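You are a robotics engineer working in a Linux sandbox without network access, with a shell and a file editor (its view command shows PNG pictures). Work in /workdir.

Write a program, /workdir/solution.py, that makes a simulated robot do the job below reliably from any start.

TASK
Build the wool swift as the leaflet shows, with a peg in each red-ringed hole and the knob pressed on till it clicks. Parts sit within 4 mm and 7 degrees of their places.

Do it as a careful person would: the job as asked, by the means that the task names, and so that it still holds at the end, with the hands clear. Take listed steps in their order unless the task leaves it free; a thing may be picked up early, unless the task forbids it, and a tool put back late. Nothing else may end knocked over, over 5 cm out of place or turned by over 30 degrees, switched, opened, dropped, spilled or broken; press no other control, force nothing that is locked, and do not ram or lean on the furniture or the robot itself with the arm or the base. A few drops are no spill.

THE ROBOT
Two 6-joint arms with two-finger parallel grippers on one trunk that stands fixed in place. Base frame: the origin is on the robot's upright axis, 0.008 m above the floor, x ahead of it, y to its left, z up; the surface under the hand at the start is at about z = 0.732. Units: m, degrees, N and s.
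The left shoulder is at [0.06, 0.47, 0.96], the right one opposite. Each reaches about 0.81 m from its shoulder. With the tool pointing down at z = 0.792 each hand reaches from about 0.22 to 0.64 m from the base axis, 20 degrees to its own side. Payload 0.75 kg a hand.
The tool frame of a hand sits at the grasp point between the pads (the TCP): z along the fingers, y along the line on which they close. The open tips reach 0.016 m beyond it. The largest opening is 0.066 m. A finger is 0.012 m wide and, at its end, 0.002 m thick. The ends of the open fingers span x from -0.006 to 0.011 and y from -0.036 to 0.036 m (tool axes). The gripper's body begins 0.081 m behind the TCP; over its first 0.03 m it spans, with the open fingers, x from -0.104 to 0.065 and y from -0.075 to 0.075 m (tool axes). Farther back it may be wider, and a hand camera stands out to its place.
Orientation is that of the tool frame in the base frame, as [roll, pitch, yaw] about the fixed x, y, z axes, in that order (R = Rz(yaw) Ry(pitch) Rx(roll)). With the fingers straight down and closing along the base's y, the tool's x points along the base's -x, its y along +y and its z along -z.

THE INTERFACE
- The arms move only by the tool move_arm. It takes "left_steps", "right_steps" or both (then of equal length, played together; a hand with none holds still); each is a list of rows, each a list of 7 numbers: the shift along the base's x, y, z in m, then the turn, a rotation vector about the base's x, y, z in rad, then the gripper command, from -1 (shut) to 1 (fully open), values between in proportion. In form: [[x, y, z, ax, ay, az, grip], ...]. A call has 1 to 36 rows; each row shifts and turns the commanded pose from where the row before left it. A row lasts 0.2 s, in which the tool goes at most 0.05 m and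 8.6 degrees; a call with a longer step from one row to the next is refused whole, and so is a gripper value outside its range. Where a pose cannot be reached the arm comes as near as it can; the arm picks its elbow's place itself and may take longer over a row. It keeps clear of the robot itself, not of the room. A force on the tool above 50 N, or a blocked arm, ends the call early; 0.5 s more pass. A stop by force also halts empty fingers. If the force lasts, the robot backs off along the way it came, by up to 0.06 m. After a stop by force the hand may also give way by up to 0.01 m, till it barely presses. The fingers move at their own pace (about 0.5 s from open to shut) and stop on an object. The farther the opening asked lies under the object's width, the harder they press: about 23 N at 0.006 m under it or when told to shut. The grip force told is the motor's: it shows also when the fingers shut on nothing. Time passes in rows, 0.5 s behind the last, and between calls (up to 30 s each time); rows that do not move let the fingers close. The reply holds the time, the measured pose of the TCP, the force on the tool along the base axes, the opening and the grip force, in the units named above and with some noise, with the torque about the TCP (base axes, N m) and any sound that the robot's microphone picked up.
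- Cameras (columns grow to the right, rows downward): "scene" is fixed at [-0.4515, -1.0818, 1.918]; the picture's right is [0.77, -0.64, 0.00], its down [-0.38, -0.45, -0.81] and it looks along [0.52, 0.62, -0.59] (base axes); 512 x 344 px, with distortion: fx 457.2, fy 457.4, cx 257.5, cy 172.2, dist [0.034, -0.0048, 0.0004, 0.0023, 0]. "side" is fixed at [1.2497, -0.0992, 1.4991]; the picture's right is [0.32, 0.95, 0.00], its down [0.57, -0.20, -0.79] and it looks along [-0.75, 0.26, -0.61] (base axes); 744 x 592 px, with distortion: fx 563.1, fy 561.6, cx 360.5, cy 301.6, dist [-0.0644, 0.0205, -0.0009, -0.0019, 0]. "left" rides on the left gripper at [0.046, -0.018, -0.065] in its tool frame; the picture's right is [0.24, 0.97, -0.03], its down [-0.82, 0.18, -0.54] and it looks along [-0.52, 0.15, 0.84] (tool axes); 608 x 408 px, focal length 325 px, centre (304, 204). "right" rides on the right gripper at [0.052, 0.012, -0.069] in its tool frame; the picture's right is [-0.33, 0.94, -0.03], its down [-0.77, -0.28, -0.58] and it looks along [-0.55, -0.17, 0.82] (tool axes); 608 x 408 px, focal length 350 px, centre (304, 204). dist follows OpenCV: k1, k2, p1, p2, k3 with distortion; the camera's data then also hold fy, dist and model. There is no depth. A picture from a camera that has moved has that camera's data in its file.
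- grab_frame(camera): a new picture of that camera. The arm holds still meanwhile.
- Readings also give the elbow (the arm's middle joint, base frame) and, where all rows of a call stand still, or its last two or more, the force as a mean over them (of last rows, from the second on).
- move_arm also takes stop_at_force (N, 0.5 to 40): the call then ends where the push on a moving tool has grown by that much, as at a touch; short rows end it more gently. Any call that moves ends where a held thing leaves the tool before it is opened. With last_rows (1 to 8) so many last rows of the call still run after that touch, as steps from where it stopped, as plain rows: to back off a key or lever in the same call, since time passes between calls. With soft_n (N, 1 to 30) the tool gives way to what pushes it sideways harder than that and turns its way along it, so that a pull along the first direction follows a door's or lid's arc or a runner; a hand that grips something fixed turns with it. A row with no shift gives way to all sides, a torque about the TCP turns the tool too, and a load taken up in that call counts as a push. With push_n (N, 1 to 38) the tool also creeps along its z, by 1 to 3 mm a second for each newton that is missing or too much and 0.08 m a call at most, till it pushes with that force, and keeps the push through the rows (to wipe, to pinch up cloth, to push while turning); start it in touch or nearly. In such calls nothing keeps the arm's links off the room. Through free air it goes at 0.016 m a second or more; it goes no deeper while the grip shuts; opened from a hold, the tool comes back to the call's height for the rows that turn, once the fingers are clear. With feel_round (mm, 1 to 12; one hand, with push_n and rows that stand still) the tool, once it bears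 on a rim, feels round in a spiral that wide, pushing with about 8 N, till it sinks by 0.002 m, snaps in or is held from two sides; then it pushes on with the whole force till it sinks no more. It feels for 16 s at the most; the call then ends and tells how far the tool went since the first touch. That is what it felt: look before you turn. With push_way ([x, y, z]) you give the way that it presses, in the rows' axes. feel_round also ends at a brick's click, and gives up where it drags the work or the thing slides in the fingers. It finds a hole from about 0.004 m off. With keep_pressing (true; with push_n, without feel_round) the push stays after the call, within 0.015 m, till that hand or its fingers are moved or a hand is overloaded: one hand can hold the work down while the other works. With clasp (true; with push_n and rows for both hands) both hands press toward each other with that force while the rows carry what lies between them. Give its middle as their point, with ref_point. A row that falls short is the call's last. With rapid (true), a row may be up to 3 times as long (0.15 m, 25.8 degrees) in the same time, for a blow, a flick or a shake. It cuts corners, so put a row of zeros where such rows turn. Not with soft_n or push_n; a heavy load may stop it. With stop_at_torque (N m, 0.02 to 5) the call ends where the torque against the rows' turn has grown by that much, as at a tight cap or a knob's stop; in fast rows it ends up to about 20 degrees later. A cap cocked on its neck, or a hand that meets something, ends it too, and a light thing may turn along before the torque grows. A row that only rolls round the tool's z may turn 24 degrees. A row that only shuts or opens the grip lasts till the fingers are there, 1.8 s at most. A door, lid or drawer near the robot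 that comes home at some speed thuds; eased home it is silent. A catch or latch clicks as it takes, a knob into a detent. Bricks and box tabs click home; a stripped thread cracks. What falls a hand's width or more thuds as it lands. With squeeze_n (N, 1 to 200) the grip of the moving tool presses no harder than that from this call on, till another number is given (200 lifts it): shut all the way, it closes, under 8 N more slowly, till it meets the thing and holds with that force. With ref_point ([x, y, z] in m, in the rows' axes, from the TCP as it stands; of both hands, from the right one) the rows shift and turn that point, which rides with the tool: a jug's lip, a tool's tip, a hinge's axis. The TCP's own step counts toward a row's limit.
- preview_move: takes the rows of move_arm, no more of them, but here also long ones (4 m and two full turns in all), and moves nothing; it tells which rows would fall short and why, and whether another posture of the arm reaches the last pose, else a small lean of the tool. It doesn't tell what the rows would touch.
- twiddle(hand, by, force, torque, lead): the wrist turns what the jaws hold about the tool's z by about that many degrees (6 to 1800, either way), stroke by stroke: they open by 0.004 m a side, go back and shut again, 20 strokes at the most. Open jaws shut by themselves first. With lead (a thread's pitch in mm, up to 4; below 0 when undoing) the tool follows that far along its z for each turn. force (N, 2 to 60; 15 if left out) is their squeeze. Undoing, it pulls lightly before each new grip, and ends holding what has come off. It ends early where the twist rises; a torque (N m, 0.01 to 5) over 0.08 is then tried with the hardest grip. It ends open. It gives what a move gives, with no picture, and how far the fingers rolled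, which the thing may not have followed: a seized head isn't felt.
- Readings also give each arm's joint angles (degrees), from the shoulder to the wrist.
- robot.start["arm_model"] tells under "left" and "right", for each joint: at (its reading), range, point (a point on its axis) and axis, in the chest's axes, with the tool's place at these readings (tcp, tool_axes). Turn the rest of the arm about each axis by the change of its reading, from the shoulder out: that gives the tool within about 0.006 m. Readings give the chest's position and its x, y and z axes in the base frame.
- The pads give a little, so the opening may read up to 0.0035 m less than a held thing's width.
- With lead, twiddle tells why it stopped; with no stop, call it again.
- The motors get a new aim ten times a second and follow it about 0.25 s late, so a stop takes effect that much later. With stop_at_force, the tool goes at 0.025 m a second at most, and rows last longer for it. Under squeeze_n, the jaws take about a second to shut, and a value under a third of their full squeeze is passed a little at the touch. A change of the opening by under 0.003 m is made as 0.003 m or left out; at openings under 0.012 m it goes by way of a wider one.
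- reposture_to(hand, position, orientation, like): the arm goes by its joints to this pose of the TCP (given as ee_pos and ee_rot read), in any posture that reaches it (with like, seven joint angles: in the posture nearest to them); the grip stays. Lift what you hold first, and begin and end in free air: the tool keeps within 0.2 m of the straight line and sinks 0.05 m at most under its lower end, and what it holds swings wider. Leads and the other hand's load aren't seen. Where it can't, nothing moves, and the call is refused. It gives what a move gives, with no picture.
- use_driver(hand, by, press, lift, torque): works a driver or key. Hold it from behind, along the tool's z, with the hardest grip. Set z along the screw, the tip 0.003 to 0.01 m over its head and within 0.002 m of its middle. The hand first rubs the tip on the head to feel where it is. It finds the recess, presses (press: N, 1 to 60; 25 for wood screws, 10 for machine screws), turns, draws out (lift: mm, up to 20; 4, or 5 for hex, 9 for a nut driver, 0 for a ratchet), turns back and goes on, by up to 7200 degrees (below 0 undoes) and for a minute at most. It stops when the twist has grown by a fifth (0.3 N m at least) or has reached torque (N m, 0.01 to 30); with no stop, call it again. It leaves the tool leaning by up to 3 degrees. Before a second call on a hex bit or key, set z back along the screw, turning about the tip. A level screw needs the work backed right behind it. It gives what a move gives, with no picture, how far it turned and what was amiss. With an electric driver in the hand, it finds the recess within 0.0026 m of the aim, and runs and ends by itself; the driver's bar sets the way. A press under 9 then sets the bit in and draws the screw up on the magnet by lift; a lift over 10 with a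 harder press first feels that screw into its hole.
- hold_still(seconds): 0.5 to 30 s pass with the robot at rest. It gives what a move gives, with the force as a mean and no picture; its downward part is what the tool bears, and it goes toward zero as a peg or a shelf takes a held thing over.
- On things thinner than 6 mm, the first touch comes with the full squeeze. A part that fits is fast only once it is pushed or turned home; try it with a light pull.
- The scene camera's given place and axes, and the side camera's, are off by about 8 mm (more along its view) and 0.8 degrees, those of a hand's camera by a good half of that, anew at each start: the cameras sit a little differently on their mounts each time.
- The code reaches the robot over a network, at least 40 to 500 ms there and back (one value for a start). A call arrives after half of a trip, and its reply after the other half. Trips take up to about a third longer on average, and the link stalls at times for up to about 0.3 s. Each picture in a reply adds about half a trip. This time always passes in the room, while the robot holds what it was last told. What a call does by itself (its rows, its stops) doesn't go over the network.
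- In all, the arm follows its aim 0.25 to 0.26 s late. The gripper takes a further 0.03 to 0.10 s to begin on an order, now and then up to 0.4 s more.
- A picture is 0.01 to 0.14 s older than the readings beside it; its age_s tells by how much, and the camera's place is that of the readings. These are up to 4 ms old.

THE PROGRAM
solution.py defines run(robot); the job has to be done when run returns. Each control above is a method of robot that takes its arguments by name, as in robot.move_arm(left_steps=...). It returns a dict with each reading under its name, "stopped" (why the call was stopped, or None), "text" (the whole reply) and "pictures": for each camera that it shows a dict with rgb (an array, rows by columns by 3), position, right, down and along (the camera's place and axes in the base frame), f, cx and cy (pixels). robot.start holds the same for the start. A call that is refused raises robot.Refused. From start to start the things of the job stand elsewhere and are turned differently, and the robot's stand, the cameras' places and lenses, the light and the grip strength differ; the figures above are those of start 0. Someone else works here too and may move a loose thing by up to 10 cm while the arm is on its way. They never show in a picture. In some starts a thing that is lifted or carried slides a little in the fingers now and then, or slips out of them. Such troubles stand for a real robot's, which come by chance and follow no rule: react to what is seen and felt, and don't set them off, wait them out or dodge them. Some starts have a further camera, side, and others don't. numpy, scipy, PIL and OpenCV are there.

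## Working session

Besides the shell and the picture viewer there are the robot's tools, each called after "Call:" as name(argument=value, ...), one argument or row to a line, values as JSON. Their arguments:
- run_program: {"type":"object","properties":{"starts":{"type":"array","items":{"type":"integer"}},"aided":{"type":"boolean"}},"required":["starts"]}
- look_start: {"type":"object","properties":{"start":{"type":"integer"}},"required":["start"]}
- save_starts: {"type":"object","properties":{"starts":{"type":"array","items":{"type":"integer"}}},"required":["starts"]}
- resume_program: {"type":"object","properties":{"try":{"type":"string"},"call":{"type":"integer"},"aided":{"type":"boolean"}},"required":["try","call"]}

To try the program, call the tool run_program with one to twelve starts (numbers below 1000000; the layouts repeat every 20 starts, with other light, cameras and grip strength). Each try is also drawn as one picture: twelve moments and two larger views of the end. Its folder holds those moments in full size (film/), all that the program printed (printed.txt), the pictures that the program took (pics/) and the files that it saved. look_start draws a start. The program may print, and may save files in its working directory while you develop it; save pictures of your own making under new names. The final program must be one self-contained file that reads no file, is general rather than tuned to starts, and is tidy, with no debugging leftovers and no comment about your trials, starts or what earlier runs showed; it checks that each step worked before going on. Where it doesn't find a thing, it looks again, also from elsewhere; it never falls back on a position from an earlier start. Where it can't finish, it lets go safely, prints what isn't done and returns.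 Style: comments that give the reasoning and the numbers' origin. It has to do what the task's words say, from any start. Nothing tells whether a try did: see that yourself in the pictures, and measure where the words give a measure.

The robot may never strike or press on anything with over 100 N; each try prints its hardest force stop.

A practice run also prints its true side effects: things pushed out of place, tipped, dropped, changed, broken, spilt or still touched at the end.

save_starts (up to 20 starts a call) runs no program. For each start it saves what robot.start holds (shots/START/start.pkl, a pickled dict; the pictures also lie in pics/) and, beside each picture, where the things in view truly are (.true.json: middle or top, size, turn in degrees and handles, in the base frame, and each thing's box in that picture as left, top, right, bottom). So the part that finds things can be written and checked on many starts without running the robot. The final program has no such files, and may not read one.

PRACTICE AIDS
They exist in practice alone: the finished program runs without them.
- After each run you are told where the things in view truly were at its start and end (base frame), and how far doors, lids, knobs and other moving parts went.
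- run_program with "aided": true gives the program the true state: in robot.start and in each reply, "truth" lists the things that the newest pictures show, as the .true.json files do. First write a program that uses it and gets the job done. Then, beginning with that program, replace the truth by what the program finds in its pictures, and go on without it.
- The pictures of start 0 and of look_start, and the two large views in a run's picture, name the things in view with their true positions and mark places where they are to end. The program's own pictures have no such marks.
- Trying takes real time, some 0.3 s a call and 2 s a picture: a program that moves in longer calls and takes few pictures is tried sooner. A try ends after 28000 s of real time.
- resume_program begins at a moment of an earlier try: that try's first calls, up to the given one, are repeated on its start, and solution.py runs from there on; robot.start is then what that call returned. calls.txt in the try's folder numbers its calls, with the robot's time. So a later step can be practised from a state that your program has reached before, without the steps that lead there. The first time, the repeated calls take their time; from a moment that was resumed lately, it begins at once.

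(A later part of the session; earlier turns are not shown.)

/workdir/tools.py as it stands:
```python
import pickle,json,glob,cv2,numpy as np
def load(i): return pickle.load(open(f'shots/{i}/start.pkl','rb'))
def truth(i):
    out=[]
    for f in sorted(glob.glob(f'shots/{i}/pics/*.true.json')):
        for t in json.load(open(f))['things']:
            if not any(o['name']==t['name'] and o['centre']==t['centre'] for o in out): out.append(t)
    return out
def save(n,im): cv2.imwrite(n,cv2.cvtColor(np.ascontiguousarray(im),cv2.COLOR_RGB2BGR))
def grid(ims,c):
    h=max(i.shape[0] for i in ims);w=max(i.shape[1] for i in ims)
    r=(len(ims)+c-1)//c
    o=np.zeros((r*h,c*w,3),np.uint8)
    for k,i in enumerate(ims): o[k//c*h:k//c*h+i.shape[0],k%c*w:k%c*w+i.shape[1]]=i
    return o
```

View /workdir/v/a.png

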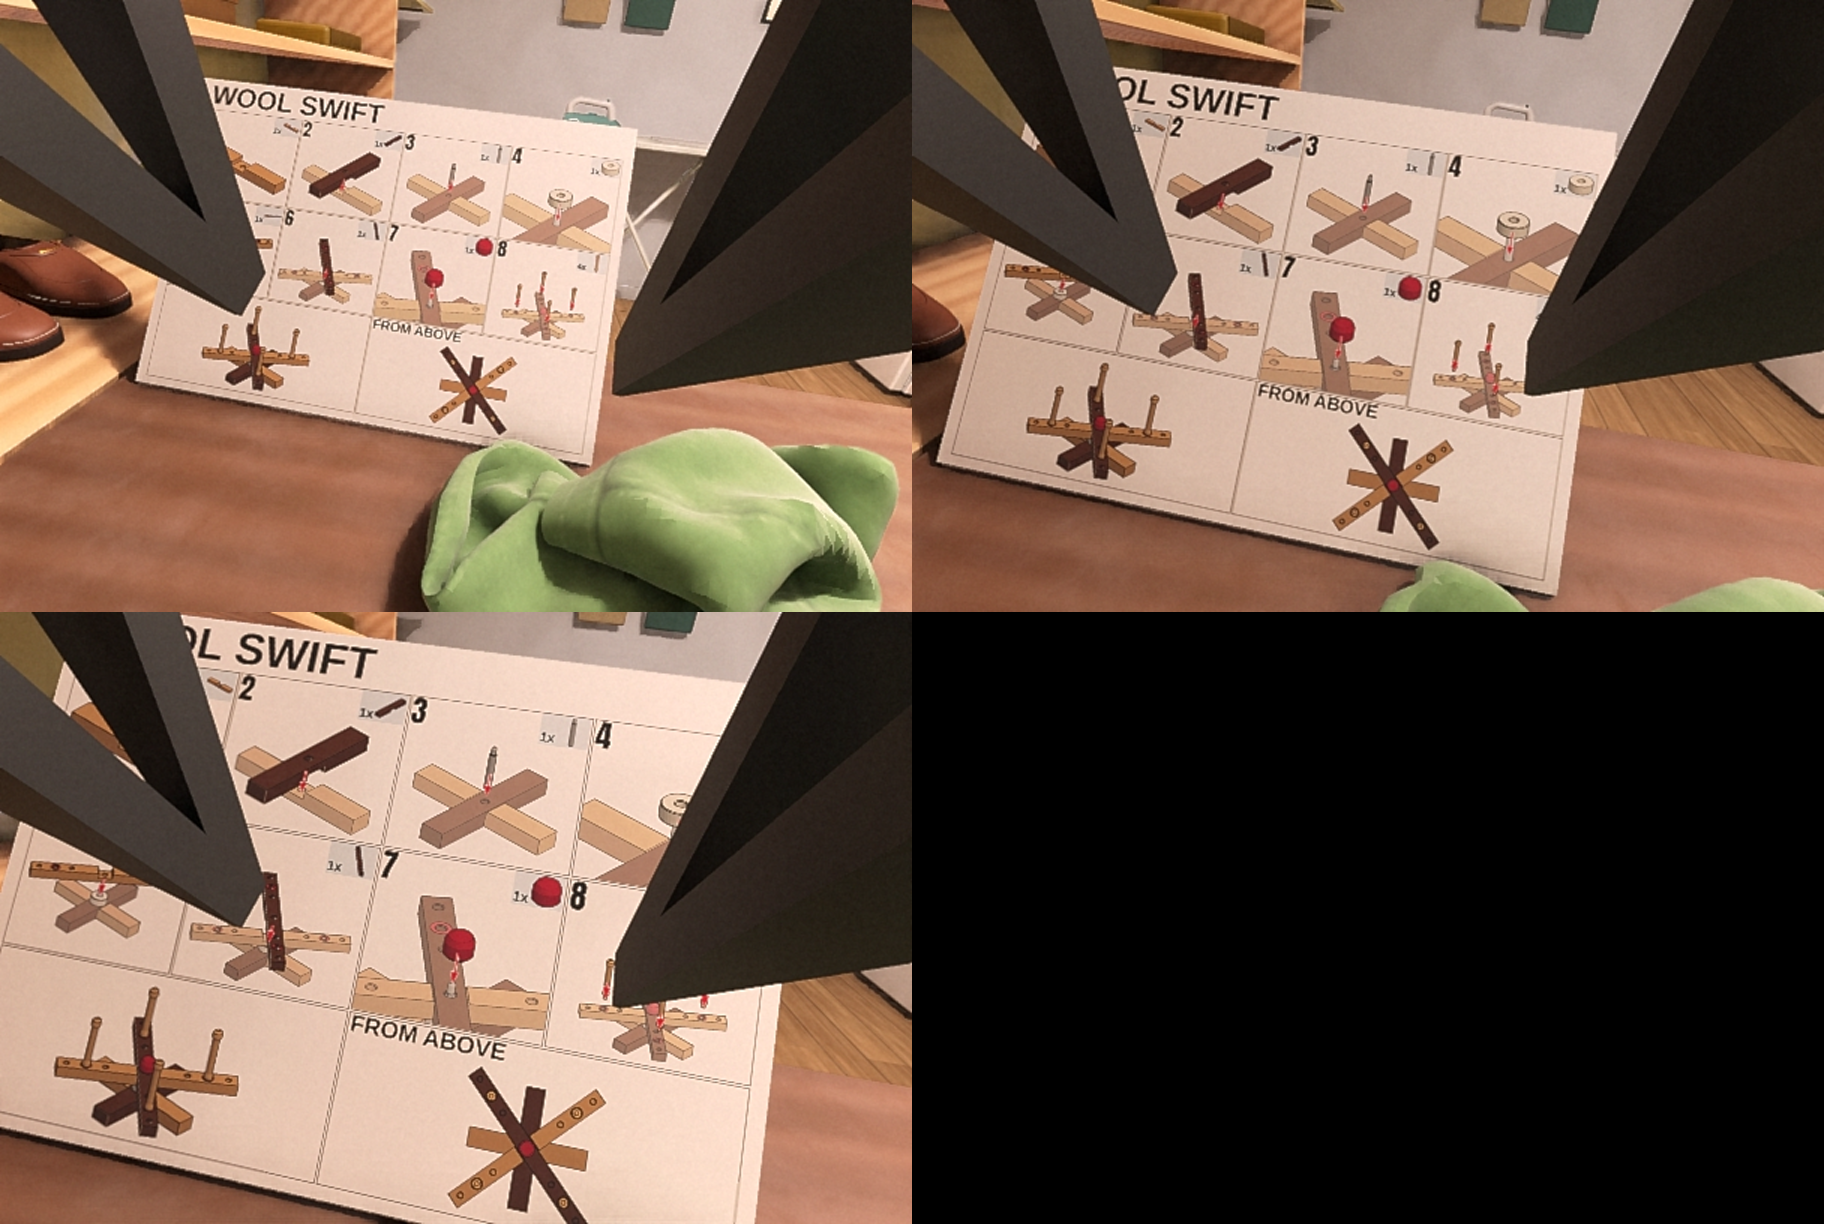

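View /workdir/v/b.png

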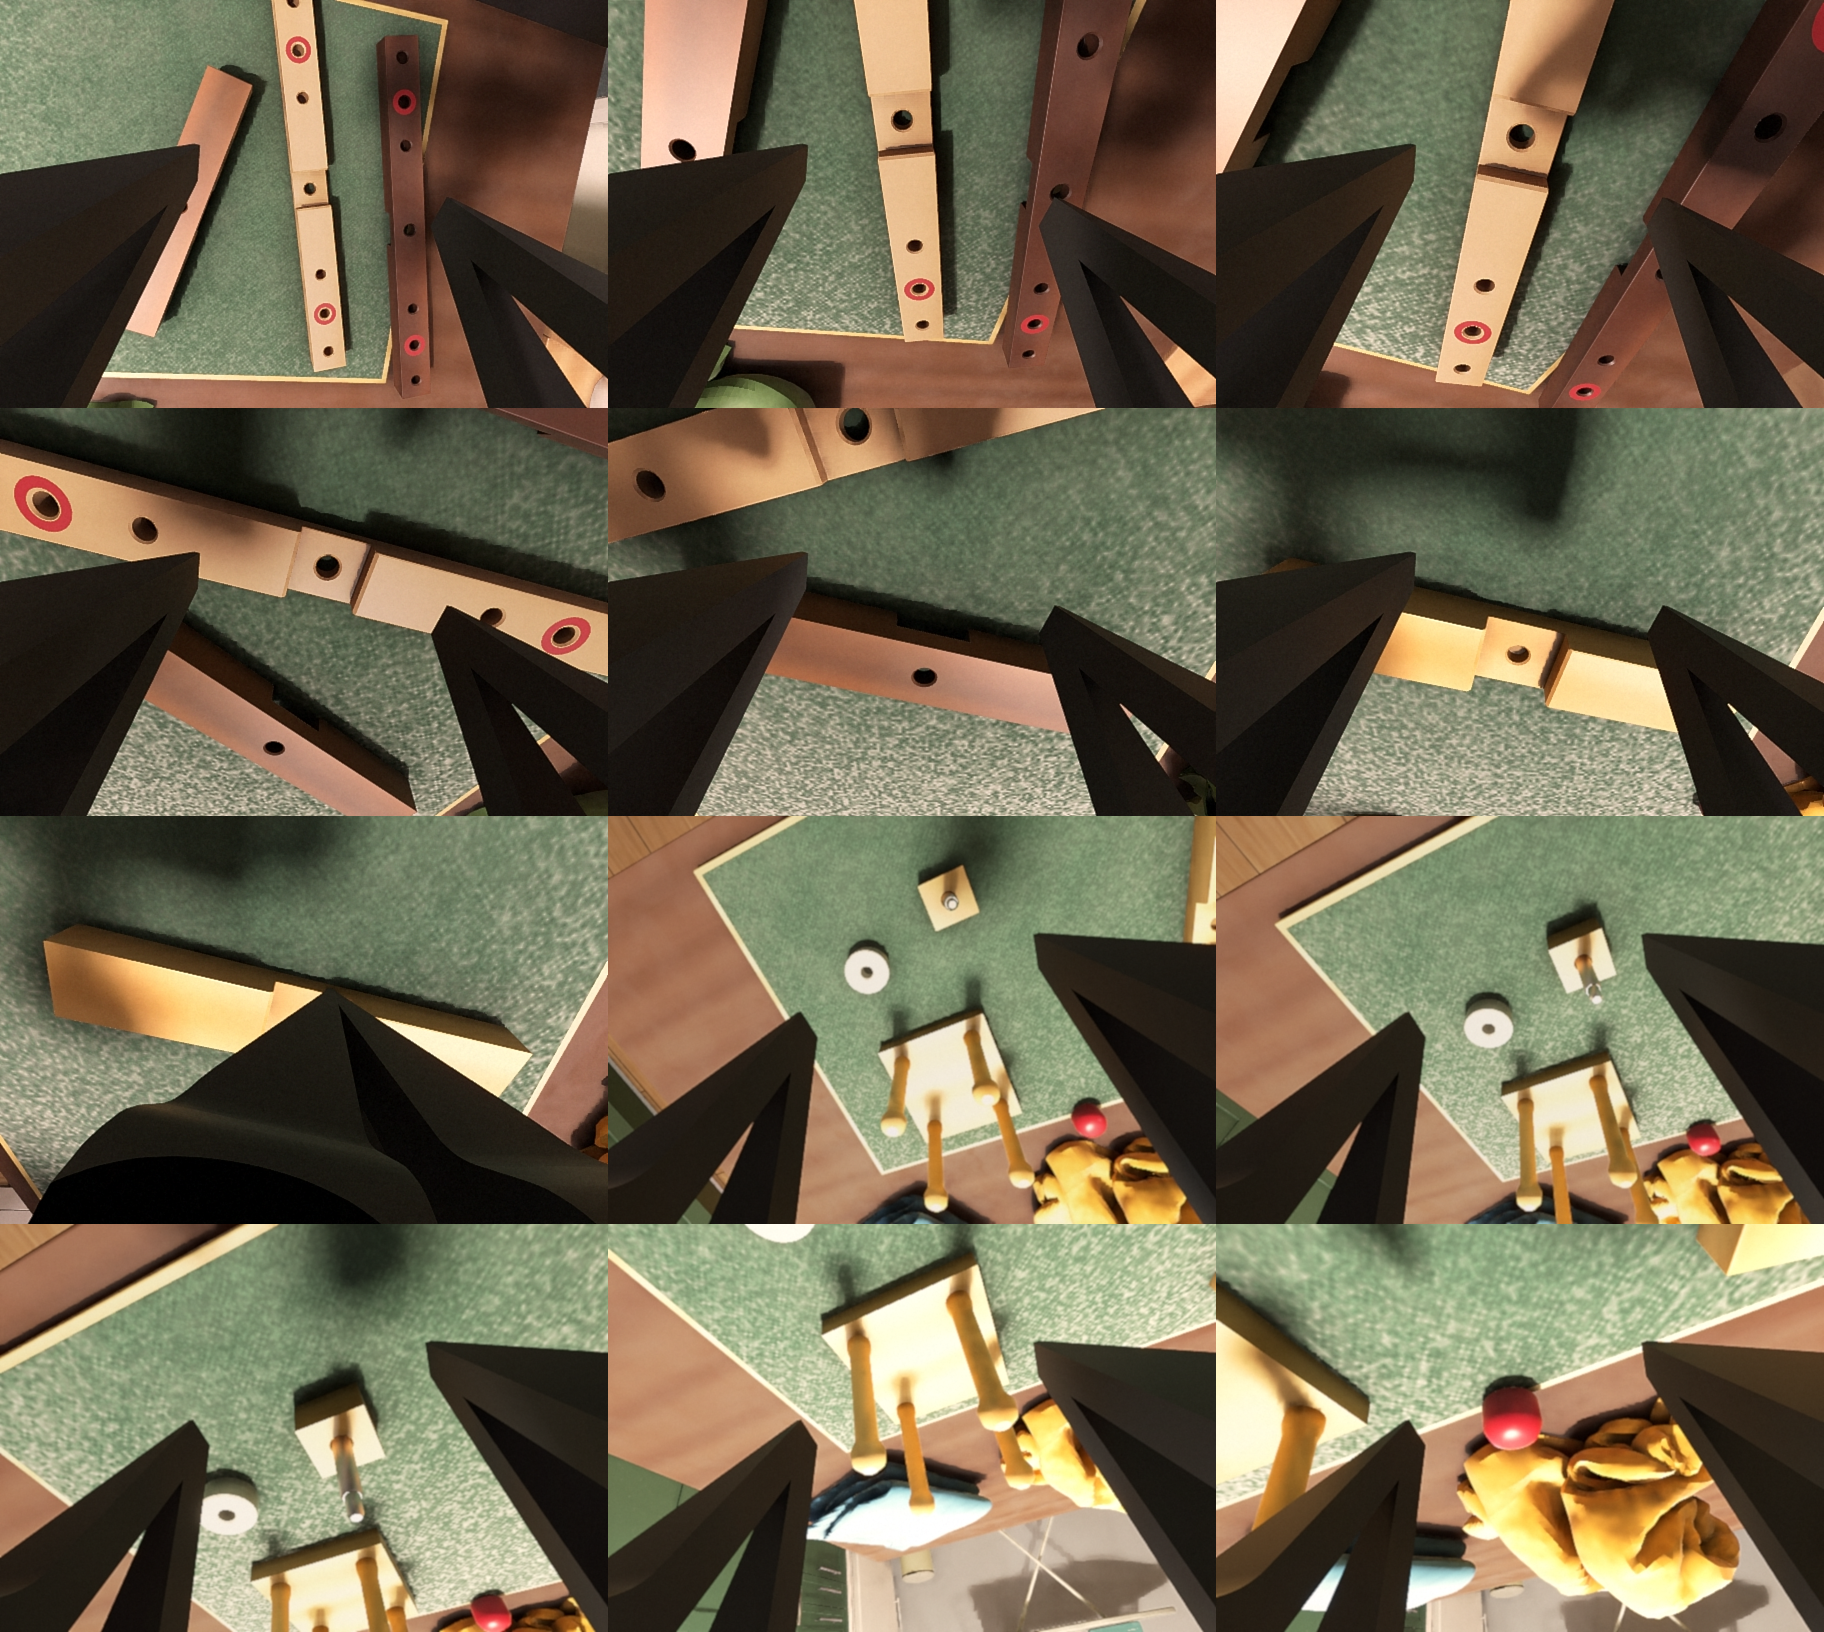

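```bash
cd /workdir; cat > kin.py <<'E'
import numpy as np
from scipy.spatial.transform import Rotation as Rot
def R_of(e): return Rot.from_euler('xyz',e,degrees=True).as_matrix()
DOWN=np.diag([-1.,1,-1])
def rot(v):
    v=np.asarray(v,float); a=np.sqrt(v@v)
    if a<1e-12: return np.eye(3)
    x,y,z=v/a; K=np.array([[0,-z,y],[z,0,-x],[-y,x,0]])
    return np.eye(3)+np.sin(a)*K+(1-np.cos(a))*K@K
def rotvec(R): return Rot.from_matrix(R).as_rotvec()
def Rz(a): return rot([0,0,np.radians(a)])
def Ry(a): return rot([0,np.radians(a),0])
def Rx(a): return rot([np.radians(a),0,0])
J6=[0,1,3,4,5,6]
class Kin:
    def __init__(s,st,h):
        m=st['arm_model'][h]; c=np.array(st['chest position']); A=np.array(st['chest axes']).T
        s.q0=np.radians(m['at'])[J6]; s.pt=np.array(m['point'])[J6]@A.T+c
        ax=np.array(m['axis'])[J6]@A.T; s.ax=ax/np.linalg.norm(ax,axis=1)[:,None]
        s.tcp=A@np.array(m['tcp'])+c; s.R=Rot.from_matrix(A@np.array(m['tool_axes']).T).as_matrix()
        s.rng=np.radians(m['range'])[J6]
    def fk(s,q,jac=False):
        R=np.eye(3);t=np.zeros(3);P=[];A=[]
        for i in range(6):
            P.append(R@s.pt[i]+t);A.append(R@s.ax[i])
            r=rot(s.ax[i]*(q[i]-s.q0[i])); t=t+R@(s.pt[i]-r@s.pt[i]); R=R@r
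        p=R@s.tcp+t
        if not jac: return p,R@s.R
        A=np.array(A);P=np.array(P)
        return p,R@s.R,np.vstack([np.cross(A,p-P).T,A.T]),P,A
    def ik(s,p,R,q):
        q=np.array(q,float)
        for _ in range(60):
            a,b,J,_,_=s.fk(q,True); e=np.r_[p-a,rotvec(R@b.T)]
            if np.abs(e).max()<1e-7: break
            d=np.linalg.solve(J.T@J+1e-6*np.eye(6),J.T@e); q+=d*min(1,0.4/np.abs(d).max())
        return q,np.abs(e).max()
E
cat kin.py > solution.py; cat >> solution.py <<'E'
import pickle
def run(robot):
    st=robot.start
    rng=np.random.default_rng(1)
    cmd={h:[np.array(st[h+'_ee_pos']),R_of(st[h+'_ee_rot'])] for h in('left','right')}
    log=[]
    def go(h,p,R,g=1,hold=3,pic=True):
        p=np.array(p,float)
        d=p-cmd[h][0]; rv=rotvec(R@cmd[h][1].T)
        n=int(max(1,np.ceil(np.linalg.norm(d)/0.04),np.ceil(np.degrees(np.linalg.norm(rv))/8)))
        rows=[list(d/n)+list(rv/n)+[g]]*n+[[0]*6+[g]]*hold
        r=robot.move_arm(**{h+'_steps':[[float(x) for x in a] for a in rows]})
        cmd[h]=[p,R]
        e=dict(h=h,cmd=(p,R),r=r,g=g)
        if pic: e['pic']=robot.grab_frame(camera=h)['pictures'][h]
        log.append(e)
    go('right',[0.3,-0.55,1.0],DOWN,pic=False)
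    for h,s in(('left',1),('right',-1)):
        K=Kin(st,h); q=K.q0
        k=0
        while k<45:
            p=np.array([rng.uniform(0.25,0.52),s*rng.uniform(-0.08,0.35),rng.uniform(0.85,0.97)])
            if h=='right': p[2]=max(p[2],rng.uniform(0.91,0.94))
            az=np.degrees(np.arctan2(p[1]-s*0.47,p[0]-0.06))
            R=Rz(az)@Ry(rng.uniform(-30,25))@Rx(rng.uniform(-12,12))@Rz(rng.uniform(-70,70))@DOWN
            q2,e=K.ik(p,R,q)
            if e>1e-5 or np.degrees(q2[2])>140 or (q2<K.rng[:,0]+.1).any() or (q2>K.rng[:,1]-.1).any(): continue
            q=q2;k+=1
            go(h,p,R)
            if k%15==0:
                for d in ([0,0,.004],)*5+([0,0,-.004],)*8+([0,0,.012],)+([0.002,0,0],)*5+([-0.002,0,0],)*6:
                    p=p+d; go(h,p,R,pic=(k==15))
        p=[0.36,s*0.15,0.93]; R=Rz(-s*40)@Ry(15)@DOWN
        for g in (1,0.5,0,-0.5,-1,1): go(h,p,R,g=g,hold=5)
        go(h,[0.3,s*0.5,1.0],DOWN,pic=False)
    pickle.dump((st,log),open('log.pkl','wb'))
E
python3 -c "
from kin import *
from tools import *
K=Kin(load(0),'left')
for i in range(1,8):
    s=load(i); K2=Kin(s,'left'); p,R=K.fk(K2.q0); print((1000*(p-K2.tcp)).round(2),np.degrees(rotvec(R@K2.R.T)).round(3),(1000*(K2.tcp-s['left_ee_pos'])).round(2),s['chest position'])
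print(K.fk(np.zeros(6),True))
"
```

```text
[-0.25  0.41  0.08] [0.002 0.003 0.014] [ 0.21 -0.11  0.2 ] [0.0002, -0.0003, 0.96]
[ 0.01 -0.13  0.19] [ 0.003 -0.002 -0.001] [ 0.1  0.2 -0.1] [0.0, 0.0002, 0.9599]
[-0.08 -0.16  0.24] [-0.005 -0.003 -0.018] [ 0.07  0.1  -0.2 ] [0.0001, -0.0, 0.9599]
[0.15 0.04 0.3 ] [-0.004 -0.003 -0.016] [-0.02 -0.23 -0.1 ] [-0.0002, -0.0001, 0.9599]
[-0.17  0.13 -0.01] [0.002 0.002 0.026] [-0.06  0.17  0.1 ] [0.0001, -0.0, 0.9601]
[-0.15  0.04 -0.03] [ 0.    -0.003 -0.01 ] [ 0.1 -0.   0.2] [0.0001, -0.0001, 0.9601]
[ 0.09 -0.05  0.15] [ 0.013  0.001 -0.006] [-0.1  0.3 -0.1] [-0.0001, 0.0001, 0.9599]
(array([0.11952634, 0.4699977 , 1.75975271]), array([[ 9.99999417e-01,  7.10474689e-04, -8.13494980e-04],
       [-7.10454160e-04,  9.99999747e-01,  2.55242412e-05],
       [ 8.13512909e-04, -2.49462754e-05,  9.99999669e-01]]), array([[-2.29758497e-06,  7.99652706e-01,  4.99628210e-01,
        -6.57345345e-05,  1.99721793e-01, -7.30954064e-05],
       [-5.95263391e-02, -1.24397242e-05, -7.77242060e-06,
         3.65140863e-05,  5.98459751e-06,  1.27101568e-05],
       [-0.00000000e+00, -5.95263391e-02,  3.67517954e-05,
        -8.09443843e-09,  5.67527284e-05, -6.25570836e-10],
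       [ 0.00000000e+00,  1.55564086e-05,  1.55564086e-05,
         8.26460209e-05, -2.99621462e-05,  5.15723384e-06],
       [ 0.00000000e+00,  1.00000000e+00,  1.00000000e+00,
        -7.28962692e-05,  1.00000000e+00, -1.95592183e-05],
       [-1.00000000e+00,  0.00000000e+00, -1.29580675e-17,
        -9.99999994e-01, -8.88001576e-06, -1.00000000e+00]]), array([[0.06      , 0.47      , 0.912     ],
       [0.06      , 0.47      , 0.9601    ],
       [0.11956309, 0.47000938, 1.2601245 ],
       [0.11958762, 0.47004159, 1.46012192],
       [0.11958309, 0.46999313, 1.56003091],
       [0.11953954, 0.47006894, 1.66474258]]), array([[ 0.00000000e+00,  0.00000000e+00, -1.00000000e+00],
       [ 1.55564086e-05,  1.00000000e+00,  0.00000000e+00],
       [ 1.55564086e-05,  1.00000000e+00, -1.29580675e-17],
       [ 8.26460209e-05, -7.28962692e-05, -9.99999994e-01],
       [-2.99621462e-05,  1.00000000e+00, -8.88001576e-06],
       [ 5.15723384e-06, -1.95592183e-05, -1.00000000e+00]]))
```

Call:
run_program(
  starts=[0,1,2,12],
)

```text
start 0: the program ran to its end; ended at 513 s after 407 calls; force stops 0; side effects: none; picture: runs/003_start0/film.png
truly, at the start (base frame, m): swift foot middle [0.421, -0.043, 0.753], turned -8.0 degrees; cross foot middle [0.384, 0.237, 0.753], turned 170.0 degrees; steel spindle middle [0.339, -0.23, 0.774], turned 174.0 degrees; nylon bush middle [0.373, -0.31, 0.749], turned -36.0 degrees; swift arm middle [0.35, 0.335, 0.751], turned -161.0 degrees; swift arm middle [0.366, 0.427, 0.751], turned -162.0 degrees; skein peg middle [0.456, -0.244, 0.794], turned -178.0 degrees; skein peg middle [0.532, -0.237, 0.794], turned 43.0 degrees; skein peg middle [0.462, -0.31, 0.794], turned -59.0 degrees; skein peg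 middle [0.538, -0.304, 0.794], turned 146.0 degrees; red knob middle [0.577, -0.16, 0.753], turned 172.0 degrees; green work board middle [0.389, 0.02, 0.747], turned -85.0 degrees; folded blue top middle [0.753, -0.386, 0.769]; yellow long-sleeved top middle [0.7, -0.129, 0.761], its own corners (two of the hem, then the upper outer ends) [[0.673, -0.212, 0.733], [0.618, -0.075, 0.735], [0.686, -0.034, 0.742], [0.72, -0.124, 0.735]], the middle of its top edge [0.737, -0.098, 0.756], 17% lying open; folded blue top middle [0.753, -0.395, 0.744]
truly, at the end (base frame, m): swift foot middle [0.421, -0.043, 0.753], turned -8.0 degrees; cross foot middle [0.384, 0.237, 0.753], turned 170.0 degrees; steel spindle middle [0.339, -0.23, 0.774], turned 174.0 degrees; nylon bush middle [0.373, -0.31, 0.749], turned -36.0 degrees; swift arm middle [0.35, 0.335, 0.751], turned -161.0 degrees; swift arm middle [0.366, 0.427, 0.751], turned -162.0 degrees; skein peg middle [0.456, -0.244, 0.794], turned -178.0 degrees; skein peg middle [0.532, -0.237, 0.794], turned 43.0 degrees; skein peg middle [0.462, -0.31, 0.794], turned -59.0 degrees; skein peg middle [0.538, -0.304, 0.794], turned 146.0 degrees; red knob middle [0.577, -0.16, 0.753], turned 172.0 degrees

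start 1: the program ran to its end; ended at 516 s after 407 calls; force stops 0; side effects: none; picture: runs/003_start1/film.png
truly, at the start (base frame, m): swift foot middle [0.387, 0.004, 0.767], turned -119.0 degrees; cross foot middle [0.462, 0.272, 0.767], turned -166.0 degrees; steel spindle middle [0.407, -0.227, 0.789], turned 38.0 degrees; nylon bush middle [0.595, -0.186, 0.764], turned 86.0 degrees; swift arm middle [0.432, 0.322, 0.766], turned -167.0 degrees; swift arm middle [0.388, 0.442, 0.766], turned 173.0 degrees; skein peg middle [0.55, -0.226, 0.809], turned -83.0 degrees; skein peg middle [0.626, -0.217, 0.809], turned -19.0 degrees; skein peg middle [0.558, -0.293, 0.809], turned 66.0 degrees; skein peg middle [0.629, -0.313, 0.808], turned -146.0 degrees; red knob middle [0.436, -0.316, 0.768], turned 59.0 degrees; green work board middle [0.476, 0.036, 0.762], turned -83.0 degrees
truly, at the end (base frame, m): swift foot middle [0.387, 0.004, 0.767], turned -119.0 degrees; cross foot middle [0.462, 0.272, 0.767], turned -166.0 degrees; steel spindle middle [0.407, -0.227, 0.789], turned 38.0 degrees; nylon bush middle [0.595, -0.186, 0.764], turned 86.0 degrees; swift arm middle [0.432, 0.322, 0.766], turned -167.0 degrees; swift arm middle [0.388, 0.442, 0.766], turned 173.0 degrees; skein peg middle [0.55, -0.226, 0.809], turned -83.0 degrees; skein peg middle [0.626, -0.217, 0.809], turned -19.0 degrees; skein peg middle [0.558, -0.293, 0.809], turned 66.0 degrees; skein peg middle [0.629, -0.313, 0.808], turned -146.0 degrees; red knob middle [0.436, -0.316, 0.768], turned 59.0 degrees

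start 2: the program ran to its end; ended at 706 s after 407 calls; force stops 0; side effects: none; picture: runs/003_start2/film.png
truly, at the start (base frame, m): swift foot middle [0.355, 0.055, 0.768], turned 168.0 degrees; cross foot middle [0.458, 0.347, 0.768], turned 171.0 degrees; steel spindle middle [0.318, -0.099, 0.79], turned -156.0 degrees; nylon bush middle [0.474, -0.289, 0.764], turned -100.0 degrees; swift arm middle [0.45, 0.453, 0.766], turned 0.0 degrees; swift arm middle [0.489, 0.579, 0.757], turned 177.0 degrees; skein peg middle [0.456, -0.137, 0.81], turned 135.0 degrees; skein peg middle [0.533, -0.136, 0.81], turned -111.0 degrees; skein peg middle [0.456, -0.204, 0.81], turned -53.0 degrees; skein peg middle [0.533, -0.203, 0.81], turned 119.0 degrees; red knob middle [0.422, -0.101, 0.769], turned -46.0 degrees; green work board middle [0.411, 0.132, 0.763], turned -90.0 degrees
truly, at the end (base frame, m): swift foot middle [0.355, 0.055, 0.768], turned 168.0 degrees; cross foot middle [0.458, 0.347, 0.768], turned 171.0 degrees; steel spindle middle [0.318, -0.099, 0.79], turned -156.0 degrees; nylon bush middle [0.474, -0.289, 0.764], turned -100.0 degrees; swift arm middle [0.45, 0.453, 0.766], turned 0.0 degrees; swift arm middle [0.489, 0.579, 0.757], turned 177.0 degrees; skein peg middle [0.456, -0.137, 0.81], turned 135.0 degrees; skein peg middle [0.533, -0.136, 0.81], turned -111.0 degrees; skein peg middle [0.456, -0.204, 0.81], turned -53.0 degrees; skein peg middle [0.533, -0.203, 0.81], turned 119.0 degrees; red knob middle [0.422, -0.101, 0.769], turned -46.0 degrees

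start 12: the program ran to its end; ended at 655 s after 407 calls; force stops 0; side effects: none; picture: runs/003_start12/film.png
truly, at the start (base frame, m): swift foot middle [0.348, 0.038, 0.767], turned 85.0 degrees; cross foot middle [0.488, 0.252, 0.767], turned 172.0 degrees; steel spindle middle [0.398, -0.225, 0.789], turned -70.0 degrees; nylon bush middle [0.449, -0.165, 0.763], turned 112.0 degrees; swift arm middle [0.485, 0.323, 0.765], turned 170.0 degrees; swift arm middle [0.548, 0.433, 0.765], turned 4.0 degrees; skein peg middle [0.513, -0.25, 0.809], turned -90.0 degrees; skein peg middle [0.59, -0.25, 0.809], turned -161.0 degrees; skein peg middle [0.513, -0.317, 0.809], turned -90.0 degrees; skein peg middle [0.59, -0.318, 0.809], turned -180.0 degrees; red knob middle [0.466, -0.222, 0.767], turned 89.0 degrees; green work board middle [0.471, 0.019, 0.761], turned -90.0 degrees
truly, at the end (base frame, m): swift foot middle [0.348, 0.038, 0.767], turned 85.0 degrees; cross foot middle [0.488, 0.252, 0.767], turned 172.0 degrees; steel spindle middle [0.398, -0.225, 0.789], turned -70.0 degrees; nylon bush middle [0.449, -0.165, 0.763], turned 112.0 degrees; swift arm middle [0.485, 0.323, 0.765], turned 170.0 degrees; swift arm middle [0.548, 0.433, 0.765], turned 4.0 degrees; skein peg middle [0.513, -0.25, 0.809], turned -90.0 degrees; skein peg middle [0.59, -0.25, 0.809], turned -161.0 degrees; skein peg middle [0.513, -0.317, 0.809], turned -90.0 degrees; skein peg middle [0.59, -0.318, 0.809], turned -180.0 degrees; red knob middle [0.466, -0.222, 0.767], turned 89.0 degrees
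```

```bash
cd /workdir; df -h . | tail -1; python3 -c "import matplotlib" ; cat > an1.py <<'E'
from kin import *
from tools import *
np.set_printoptions(suppress=True,linewidth=200,precision=2)
for i in (0,1,2,12):
    st,log=pickle.load(open(f'runs/003_start{i}/log.pkl','rb'))
    for h in ('left','right'):
        K=Kin(st,h); E=[];T=[];Q=[];FE=[]
        for e in log:
            if e['h']!=h: continue
            r=e['r']; q=np.radians(r[h+'_joint angles'])[J6]
            p,R,J,_,_=K.fk(q,True); FE.append(np.r_[1000*(p-r[h+'_ee_pos']),np.degrees(rotvec(R@R_of(r[h+'_ee_rot']).T))])
            qc,err=K.ik(*e['cmd'],q)
            E.append(np.degrees(qc-q)); T.append(J.T@np.r_[r[h+'_contact_force'],r[h+'_torque']]); Q.append(np.degrees(q))
        E=np.array(E);T=np.array(T);Q=np.array(Q);dQ=np.diff(Q,axis=0,prepend=Q[:1])
        print(i,h,'fk err',np.std(FE,0))
        print('  k Nm/rad',np.array([-(T[:,j]@E[:,j])/(E[:,j]@E[:,j])*57.3 for j in range(6)]),'corr',np.array([np.corrcoef(T[:,j],E[:,j])[0,1] for j in range(6)]))
        print('  lag +',np.array([np.mean(E[dQ[:,j]>3,j]) for j in range(6)]),np.array([np.std(E[dQ[:,j]>3,j]) for j in range(6)]))
        print('  lag -',np.array([np.mean(E[dQ[:,j]<-3,j]) for j in range(6)]),np.array([np.std(E[dQ[:,j]<-3,j]) for j in range(6)]))
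        if i==0 and h=='left':
            for k in range(8,42): print(k,dQ[k],E[k],T[k])
E
python3 an1.py
```

```text
/dev/vda        252G  2.2G   79G   3% /
0 left fk err [0.26 0.25 0.3  0.05 0.05 0.05]
  k Nm/rad [  8.6   -2.3   53.49   0.28 -17.18  -0.12] corr [-0.14 -0.09 -0.46 -0.16  0.31  0.06]
  lag + [ 0.36  1.2   0.14 -0.93 -0.52  0.88] [0.34 0.7  0.69 0.59 1.41 0.79]
  lag - [ 0.36 -0.39 -1.31 -1.2  -0.92  0.75] [0.38 0.7  1.31 0.82 1.17 0.86]
8 [  7.3  15.8 -24.    1.   17.4 -42.2] [ 0.73  1.33 -0.75 -1.15 -0.72  0.13] [ 0.19  0.54  3.28 -0.22  1.63  0.05]
9 [ -1.6   6.3  -2.5 -15.4 -55.5  70.9] [ 0.32  1.42 -1.98 -0.19  0.39  0.3 ] [-0.49  0.58  3.36  0.1   2.27  0.05]
10 [-17.2 -13.4  16.8   0.3  11.  -99. ] [ 0.87 -1.15  1.16 -2.66 -1.98  2.51] [ 0.63  0.42 -2.84  0.15 -2.25  0.04]
11 [ 24.   22.1 -26.8  19.2  -9.2  10.9] [ 0.54  1.15 -1.48 -1.98 -1.04  1.92] [ 0.6   0.76  3.74 -0.16  2.61 -0.05]
12 [  4.3 -20.8  31.2 -14.5  28.3  14.7] [ 0.7  -0.62 -0.01 -1.26 -0.38  1.28] [ 0.1  -0.22 -3.49  0.06 -2.49 -0.  ]
13 [-19.5  10.  -27.8   2.3  -2.9 -34.5] [ 0.22  0.16  0.64 -1.28 -2.35  0.81] [0.33 1.18 4.04 0.08 2.65 0.01]
14 [  8.3  21.4 -19.9   9.8 -16.9  70.6] [ 0.24  1.64 -3.24 -1.28  1.17  1.48] [-0.12  1.26  4.17 -0.32  3.21 -0.05]
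15 [ 0.1  0.  -0.7 -0.5  0.2  0.9] [ 0.14  1.42 -2.9  -0.84  1.55  0.69] [ 0.12  1.83  4.43 -0.16  2.91  0.01]
16 [ 0.   0.  -0.6  0.   0.7  0.1] [ 0.14  1.21 -2.69 -0.91  1.44  0.7 ] [ 0.12  2.02  4.26 -0.16  2.72  0.01]
17 [ 0.   0.  -0.4 -0.1  0.6  0.1] [ 0.14  1.01 -2.69 -0.87  1.44  0.71] [-0.14  2.14  4.34 -0.22  2.77  0.02]
18 [ 0.   0.  -0.4 -0.1  0.6  0.2] [ 0.14  0.82 -2.71 -0.83  1.44  0.62] [-0.3   2.19  3.88 -0.23  2.36  0.02]
19 [ 0.   0.  -0.7 -0.1  0.8  0.1] [ 0.14  0.64 -2.44 -0.79  1.25  0.62] [-0.21  1.55  2.76 -0.13  1.68  0.02]
20 [ 0.   0.   0.   0.  -0.2  0. ] [ 0.14  0.82 -2.01 -0.73  0.84  0.52] [ 0.2  -1.18 -0.6   0.12  0.13  0.01]
21 [ 0.   0.   0.2  0.  -0.7  0. ] [ 0.14  1.01 -1.79 -0.67  0.94  0.41] [-0.64 -2.22 -2.33 -0.06 -1.01 -0.03]
22 [ 0.   0.   0.3  0.  -0.5  0. ] [ 0.14  1.21 -1.69 -0.61  0.84  0.3 ] [ 0.3  -2.29 -2.21  0.12 -0.85 -0.05]
23 [ 0.   0.   0.8  0.1 -0.8 -0.2] [ 0.14  1.42 -2.1  -0.64  1.05  0.39] [-0.69 -2.59 -2.43 -0.05 -0.95  0.  ]
24 [ 0.   0.2  0.2  0.1 -0.5 -0.1] [ 0.14  1.44 -1.94 -0.68  0.97  0.38] [-0.48 -2.51 -2.26 -0.03 -0.84 -0.  ]
25 [ 0.   0.4  0.1  0.1 -0.4 -0.1] [ 0.14  1.27 -1.69 -0.71  0.8   0.37] [ 0.07 -2.41 -1.98  0.06 -0.6  -0.03]
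26 [ 0.   0.2  0.6  0.1 -0.8 -0.1] [ 0.14  1.31 -1.96 -0.74  1.04  0.37] [ 0.21 -2.67 -2.23  0.18 -0.72  0.  ]
27 [ 0.   0.1  0.1  0.  -0.3 -0.1] [ 0.14  1.46 -1.74 -0.67  0.78  0.36] [ 0.15 -2.92 -2.39  0.17 -0.76  0.02]
28 [0.  0.  0.  0.  1.1 0. ] [ 0.14  0.74 -2.74 -0.88  1.37  0.68] [ 0.6   1.81  3.31 -0.03  1.99  0.01]
29 [ 0.   0.  -0.8  0.   0.3  0. ] [-0.    1.14 -2.68 -0.84  1.44  0.58] [ 0.6   2.16  4.48 -0.03  2.87  0.01]
30 [-0.2  0.2 -0.7  0.   0.3  0. ] [ 0.06  1.34 -2.74 -0.81  1.51  0.48] [ 0.72  1.66  4.72 -0.05  3.28  0.01]
31 [ 0.   0.  -0.1  0.   0.1 -0.1] [-0.08  1.75 -3.42 -0.78  1.8   0.48] [ 1.25  2.    4.74  0.01  3.19 -0.04]
32 [-0.2  0.5 -1.   0.   0.5 -0.1] [-0.01  1.67 -3.21 -0.75  1.69  0.49] [ 0.8   1.86  4.73 -0.09  3.26 -0.01]
33 [-0.1  0.5 -0.8  0.   0.4 -0.1] [-0.05  1.6  -3.22 -0.72  1.68  0.5 ] [ 0.72  1.55  4.58 -0.09  3.3  -0.02]
34 [0. 0. 0. 0. 0. 0.] [ 0.09  1.17 -2.41 -0.75  1.29  0.59] [ 0.23 -0.69  0.68  0.    0.88 -0.  ]
35 [ 0.   0.   0.4  0.  -0.1  0. ] [ 0.22  0.75 -2.02 -0.78  1.    0.68] [-0.34 -1.41 -2.36  0.02 -1.36 -0.  ]
36 [ 0.1  0.   1.   0.  -0.5  0. ] [ 0.26  0.34 -2.24 -0.81  1.11  0.78] [-0.01 -0.13 -1.32 -0.   -0.93 -0.05]
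37 [ 0.1  0.   0.4  0.  -0.2  0. ] [ 0.3  -0.06 -1.88 -0.84  0.94  0.88] [-0.95 -2.03 -3.77 -0.04 -2.35 -0.01]
38 [ 0.2  0.   0.7  0.  -0.4  0.2] [ 0.24 -0.46 -1.84 -0.88  0.97  0.78] [-0.6  -1.03 -3.66  0.08 -2.59  0.02]
39 [ 0.   0.   0.9  0.  -0.4  0. ] [ 0.38 -0.84 -2.01 -0.91  1.01  0.89] [-0.59 -0.44 -4.06  0.03 -3.1  -0.05]
40 [-14.6 -40.9  49.8  -6.1   6.4 -50.5] [ 0.6  -1.11  0.49 -1.69 -0.93  1.49] [ 0.23  0.24 -3.3   0.31 -2.5   0.08]
41 [ 35.2  20.5 -20.8   4.   -3.6  25.6] [ 0.29  1.06 -1.5  -1.24  0.28  1.27] [ 0.11  1.02  3.96 -0.24  2.34 -0.06]
0 right fk err [0.24 0.22 0.29 0.04 0.05 0.05]
  k Nm/rad [  8.96  -6.17 117.58   1.71 -16.89  -0.75] corr [-0.15  0.1  -0.56 -0.2   0.22 -0.05]
  lag + [ 0.16  0.68 -0.01 -0.32 -0.11  0.19] [0.32 0.53 0.45 0.54 0.69 0.54]
  lag - [ 0.03 -0.73 -0.85 -0.44 -0.25  0.45] [0.3  0.69 0.94 0.81 0.65 0.52]
1 left fk err [0.25 0.29 0.29 0.06 0.05 0.05]
  k Nm/rad [ 3.62 -5.84 66.77  1.04 -8.96 -0.22] corr [-0.06 -0.03 -0.42 -0.22  0.25  0.16]
  lag + [ 0.34  0.98  0.46 -0.84 -0.95  0.69] [0.32 0.67 0.69 0.68 1.35 0.69]
  lag - [ 0.33 -0.23 -0.73 -1.08 -1.39  0.8 ] [0.37 0.7  1.18 0.86 1.13 0.87]
1 right fk err [0.22 0.23 0.29 0.05 0.06 0.05]
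  k Nm/rad [  4.48  -3.37  75.48   0.92 -34.42  -0.01] corr [ 0.06 -0.   -0.62 -0.25  0.35 -0.39]
  lag + [ 0.26  1.01 -0.51 -0.54  0.05  0.49] [0.27 0.52 0.59 0.41 0.71 0.42]
  lag - [ 0.22 -0.55 -1.42 -0.58 -0.24  0.53] [0.31 0.68 0.91 0.58 0.75 0.55]
2 left fk err [0.27 0.23 0.29 0.04 0.05 0.05]
  k Nm/rad [  6.57   7.4   66.32   2.05 -18.75  -0.09] corr [-0.11 -0.09 -0.44 -0.23  0.25  0.04]
  lag + [ 0.27  0.74  0.01 -0.66 -0.34  0.57] [0.33 0.4  0.61 0.68 0.94 0.67]
  lag - [ 0.15 -0.67 -0.89 -0.86 -0.63  0.67] [0.45 0.62 0.77 0.82 0.93 0.9 ]
2 right fk err [0.23 0.22 0.3  0.05 0.05 0.05]
  k Nm/rad [ 6.9  -7.73 92.59  0.97 -7.41 -0.43] corr [-0.14  0.11 -0.46 -0.23  0.21 -0.21]
  lag + [ 0.39  0.66 -0.1  -0.75 -0.52  0.86] [0.23 0.64 0.84 0.34 0.91 0.62]
  lag - [ 0.26 -0.57 -0.86 -1.03 -0.66  0.5 ] [0.26 0.75 1.   0.57 0.95 0.56]
12 left fk err [0.24 0.24 0.29 0.04 0.05 0.05]
  k Nm/rad [  7.41   9.95  79.33   0.02 -14.97   0.05] corr [-0.13 -0.15 -0.48 -0.04  0.31  0.02]
  lag + [ 0.28  0.88  0.48 -0.82 -0.87  0.64] [0.33 0.66 0.67 0.68 1.28 0.75]
  lag - [ 0.21 -0.68 -0.47 -1.07 -1.1   0.7 ] [0.38 0.66 1.15 0.92 1.09 0.92]
12 right fk err [0.22 0.22 0.29 0.05 0.05 0.04]
  k Nm/rad [ 12.73 -20.69  93.45   0.24 -27.78   0.04] corr [-0.06  0.17 -0.64 -0.21  0.25 -0.25]
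  lag + [ 0.18  0.94 -0.44 -0.57  0.15  0.33] [0.26 0.5  0.55 0.54 0.82 0.44]
  lag - [ 0.04 -0.57 -1.52 -0.63 -0.17  0.42] [0.24 0.59 0.84 0.64 0.68 0.59]Traceback (most recent call last):
  File "<string>", line 1, in <module>
    import matplotlib
ModuleNotFoundError: No module named 'matplotlib'
```

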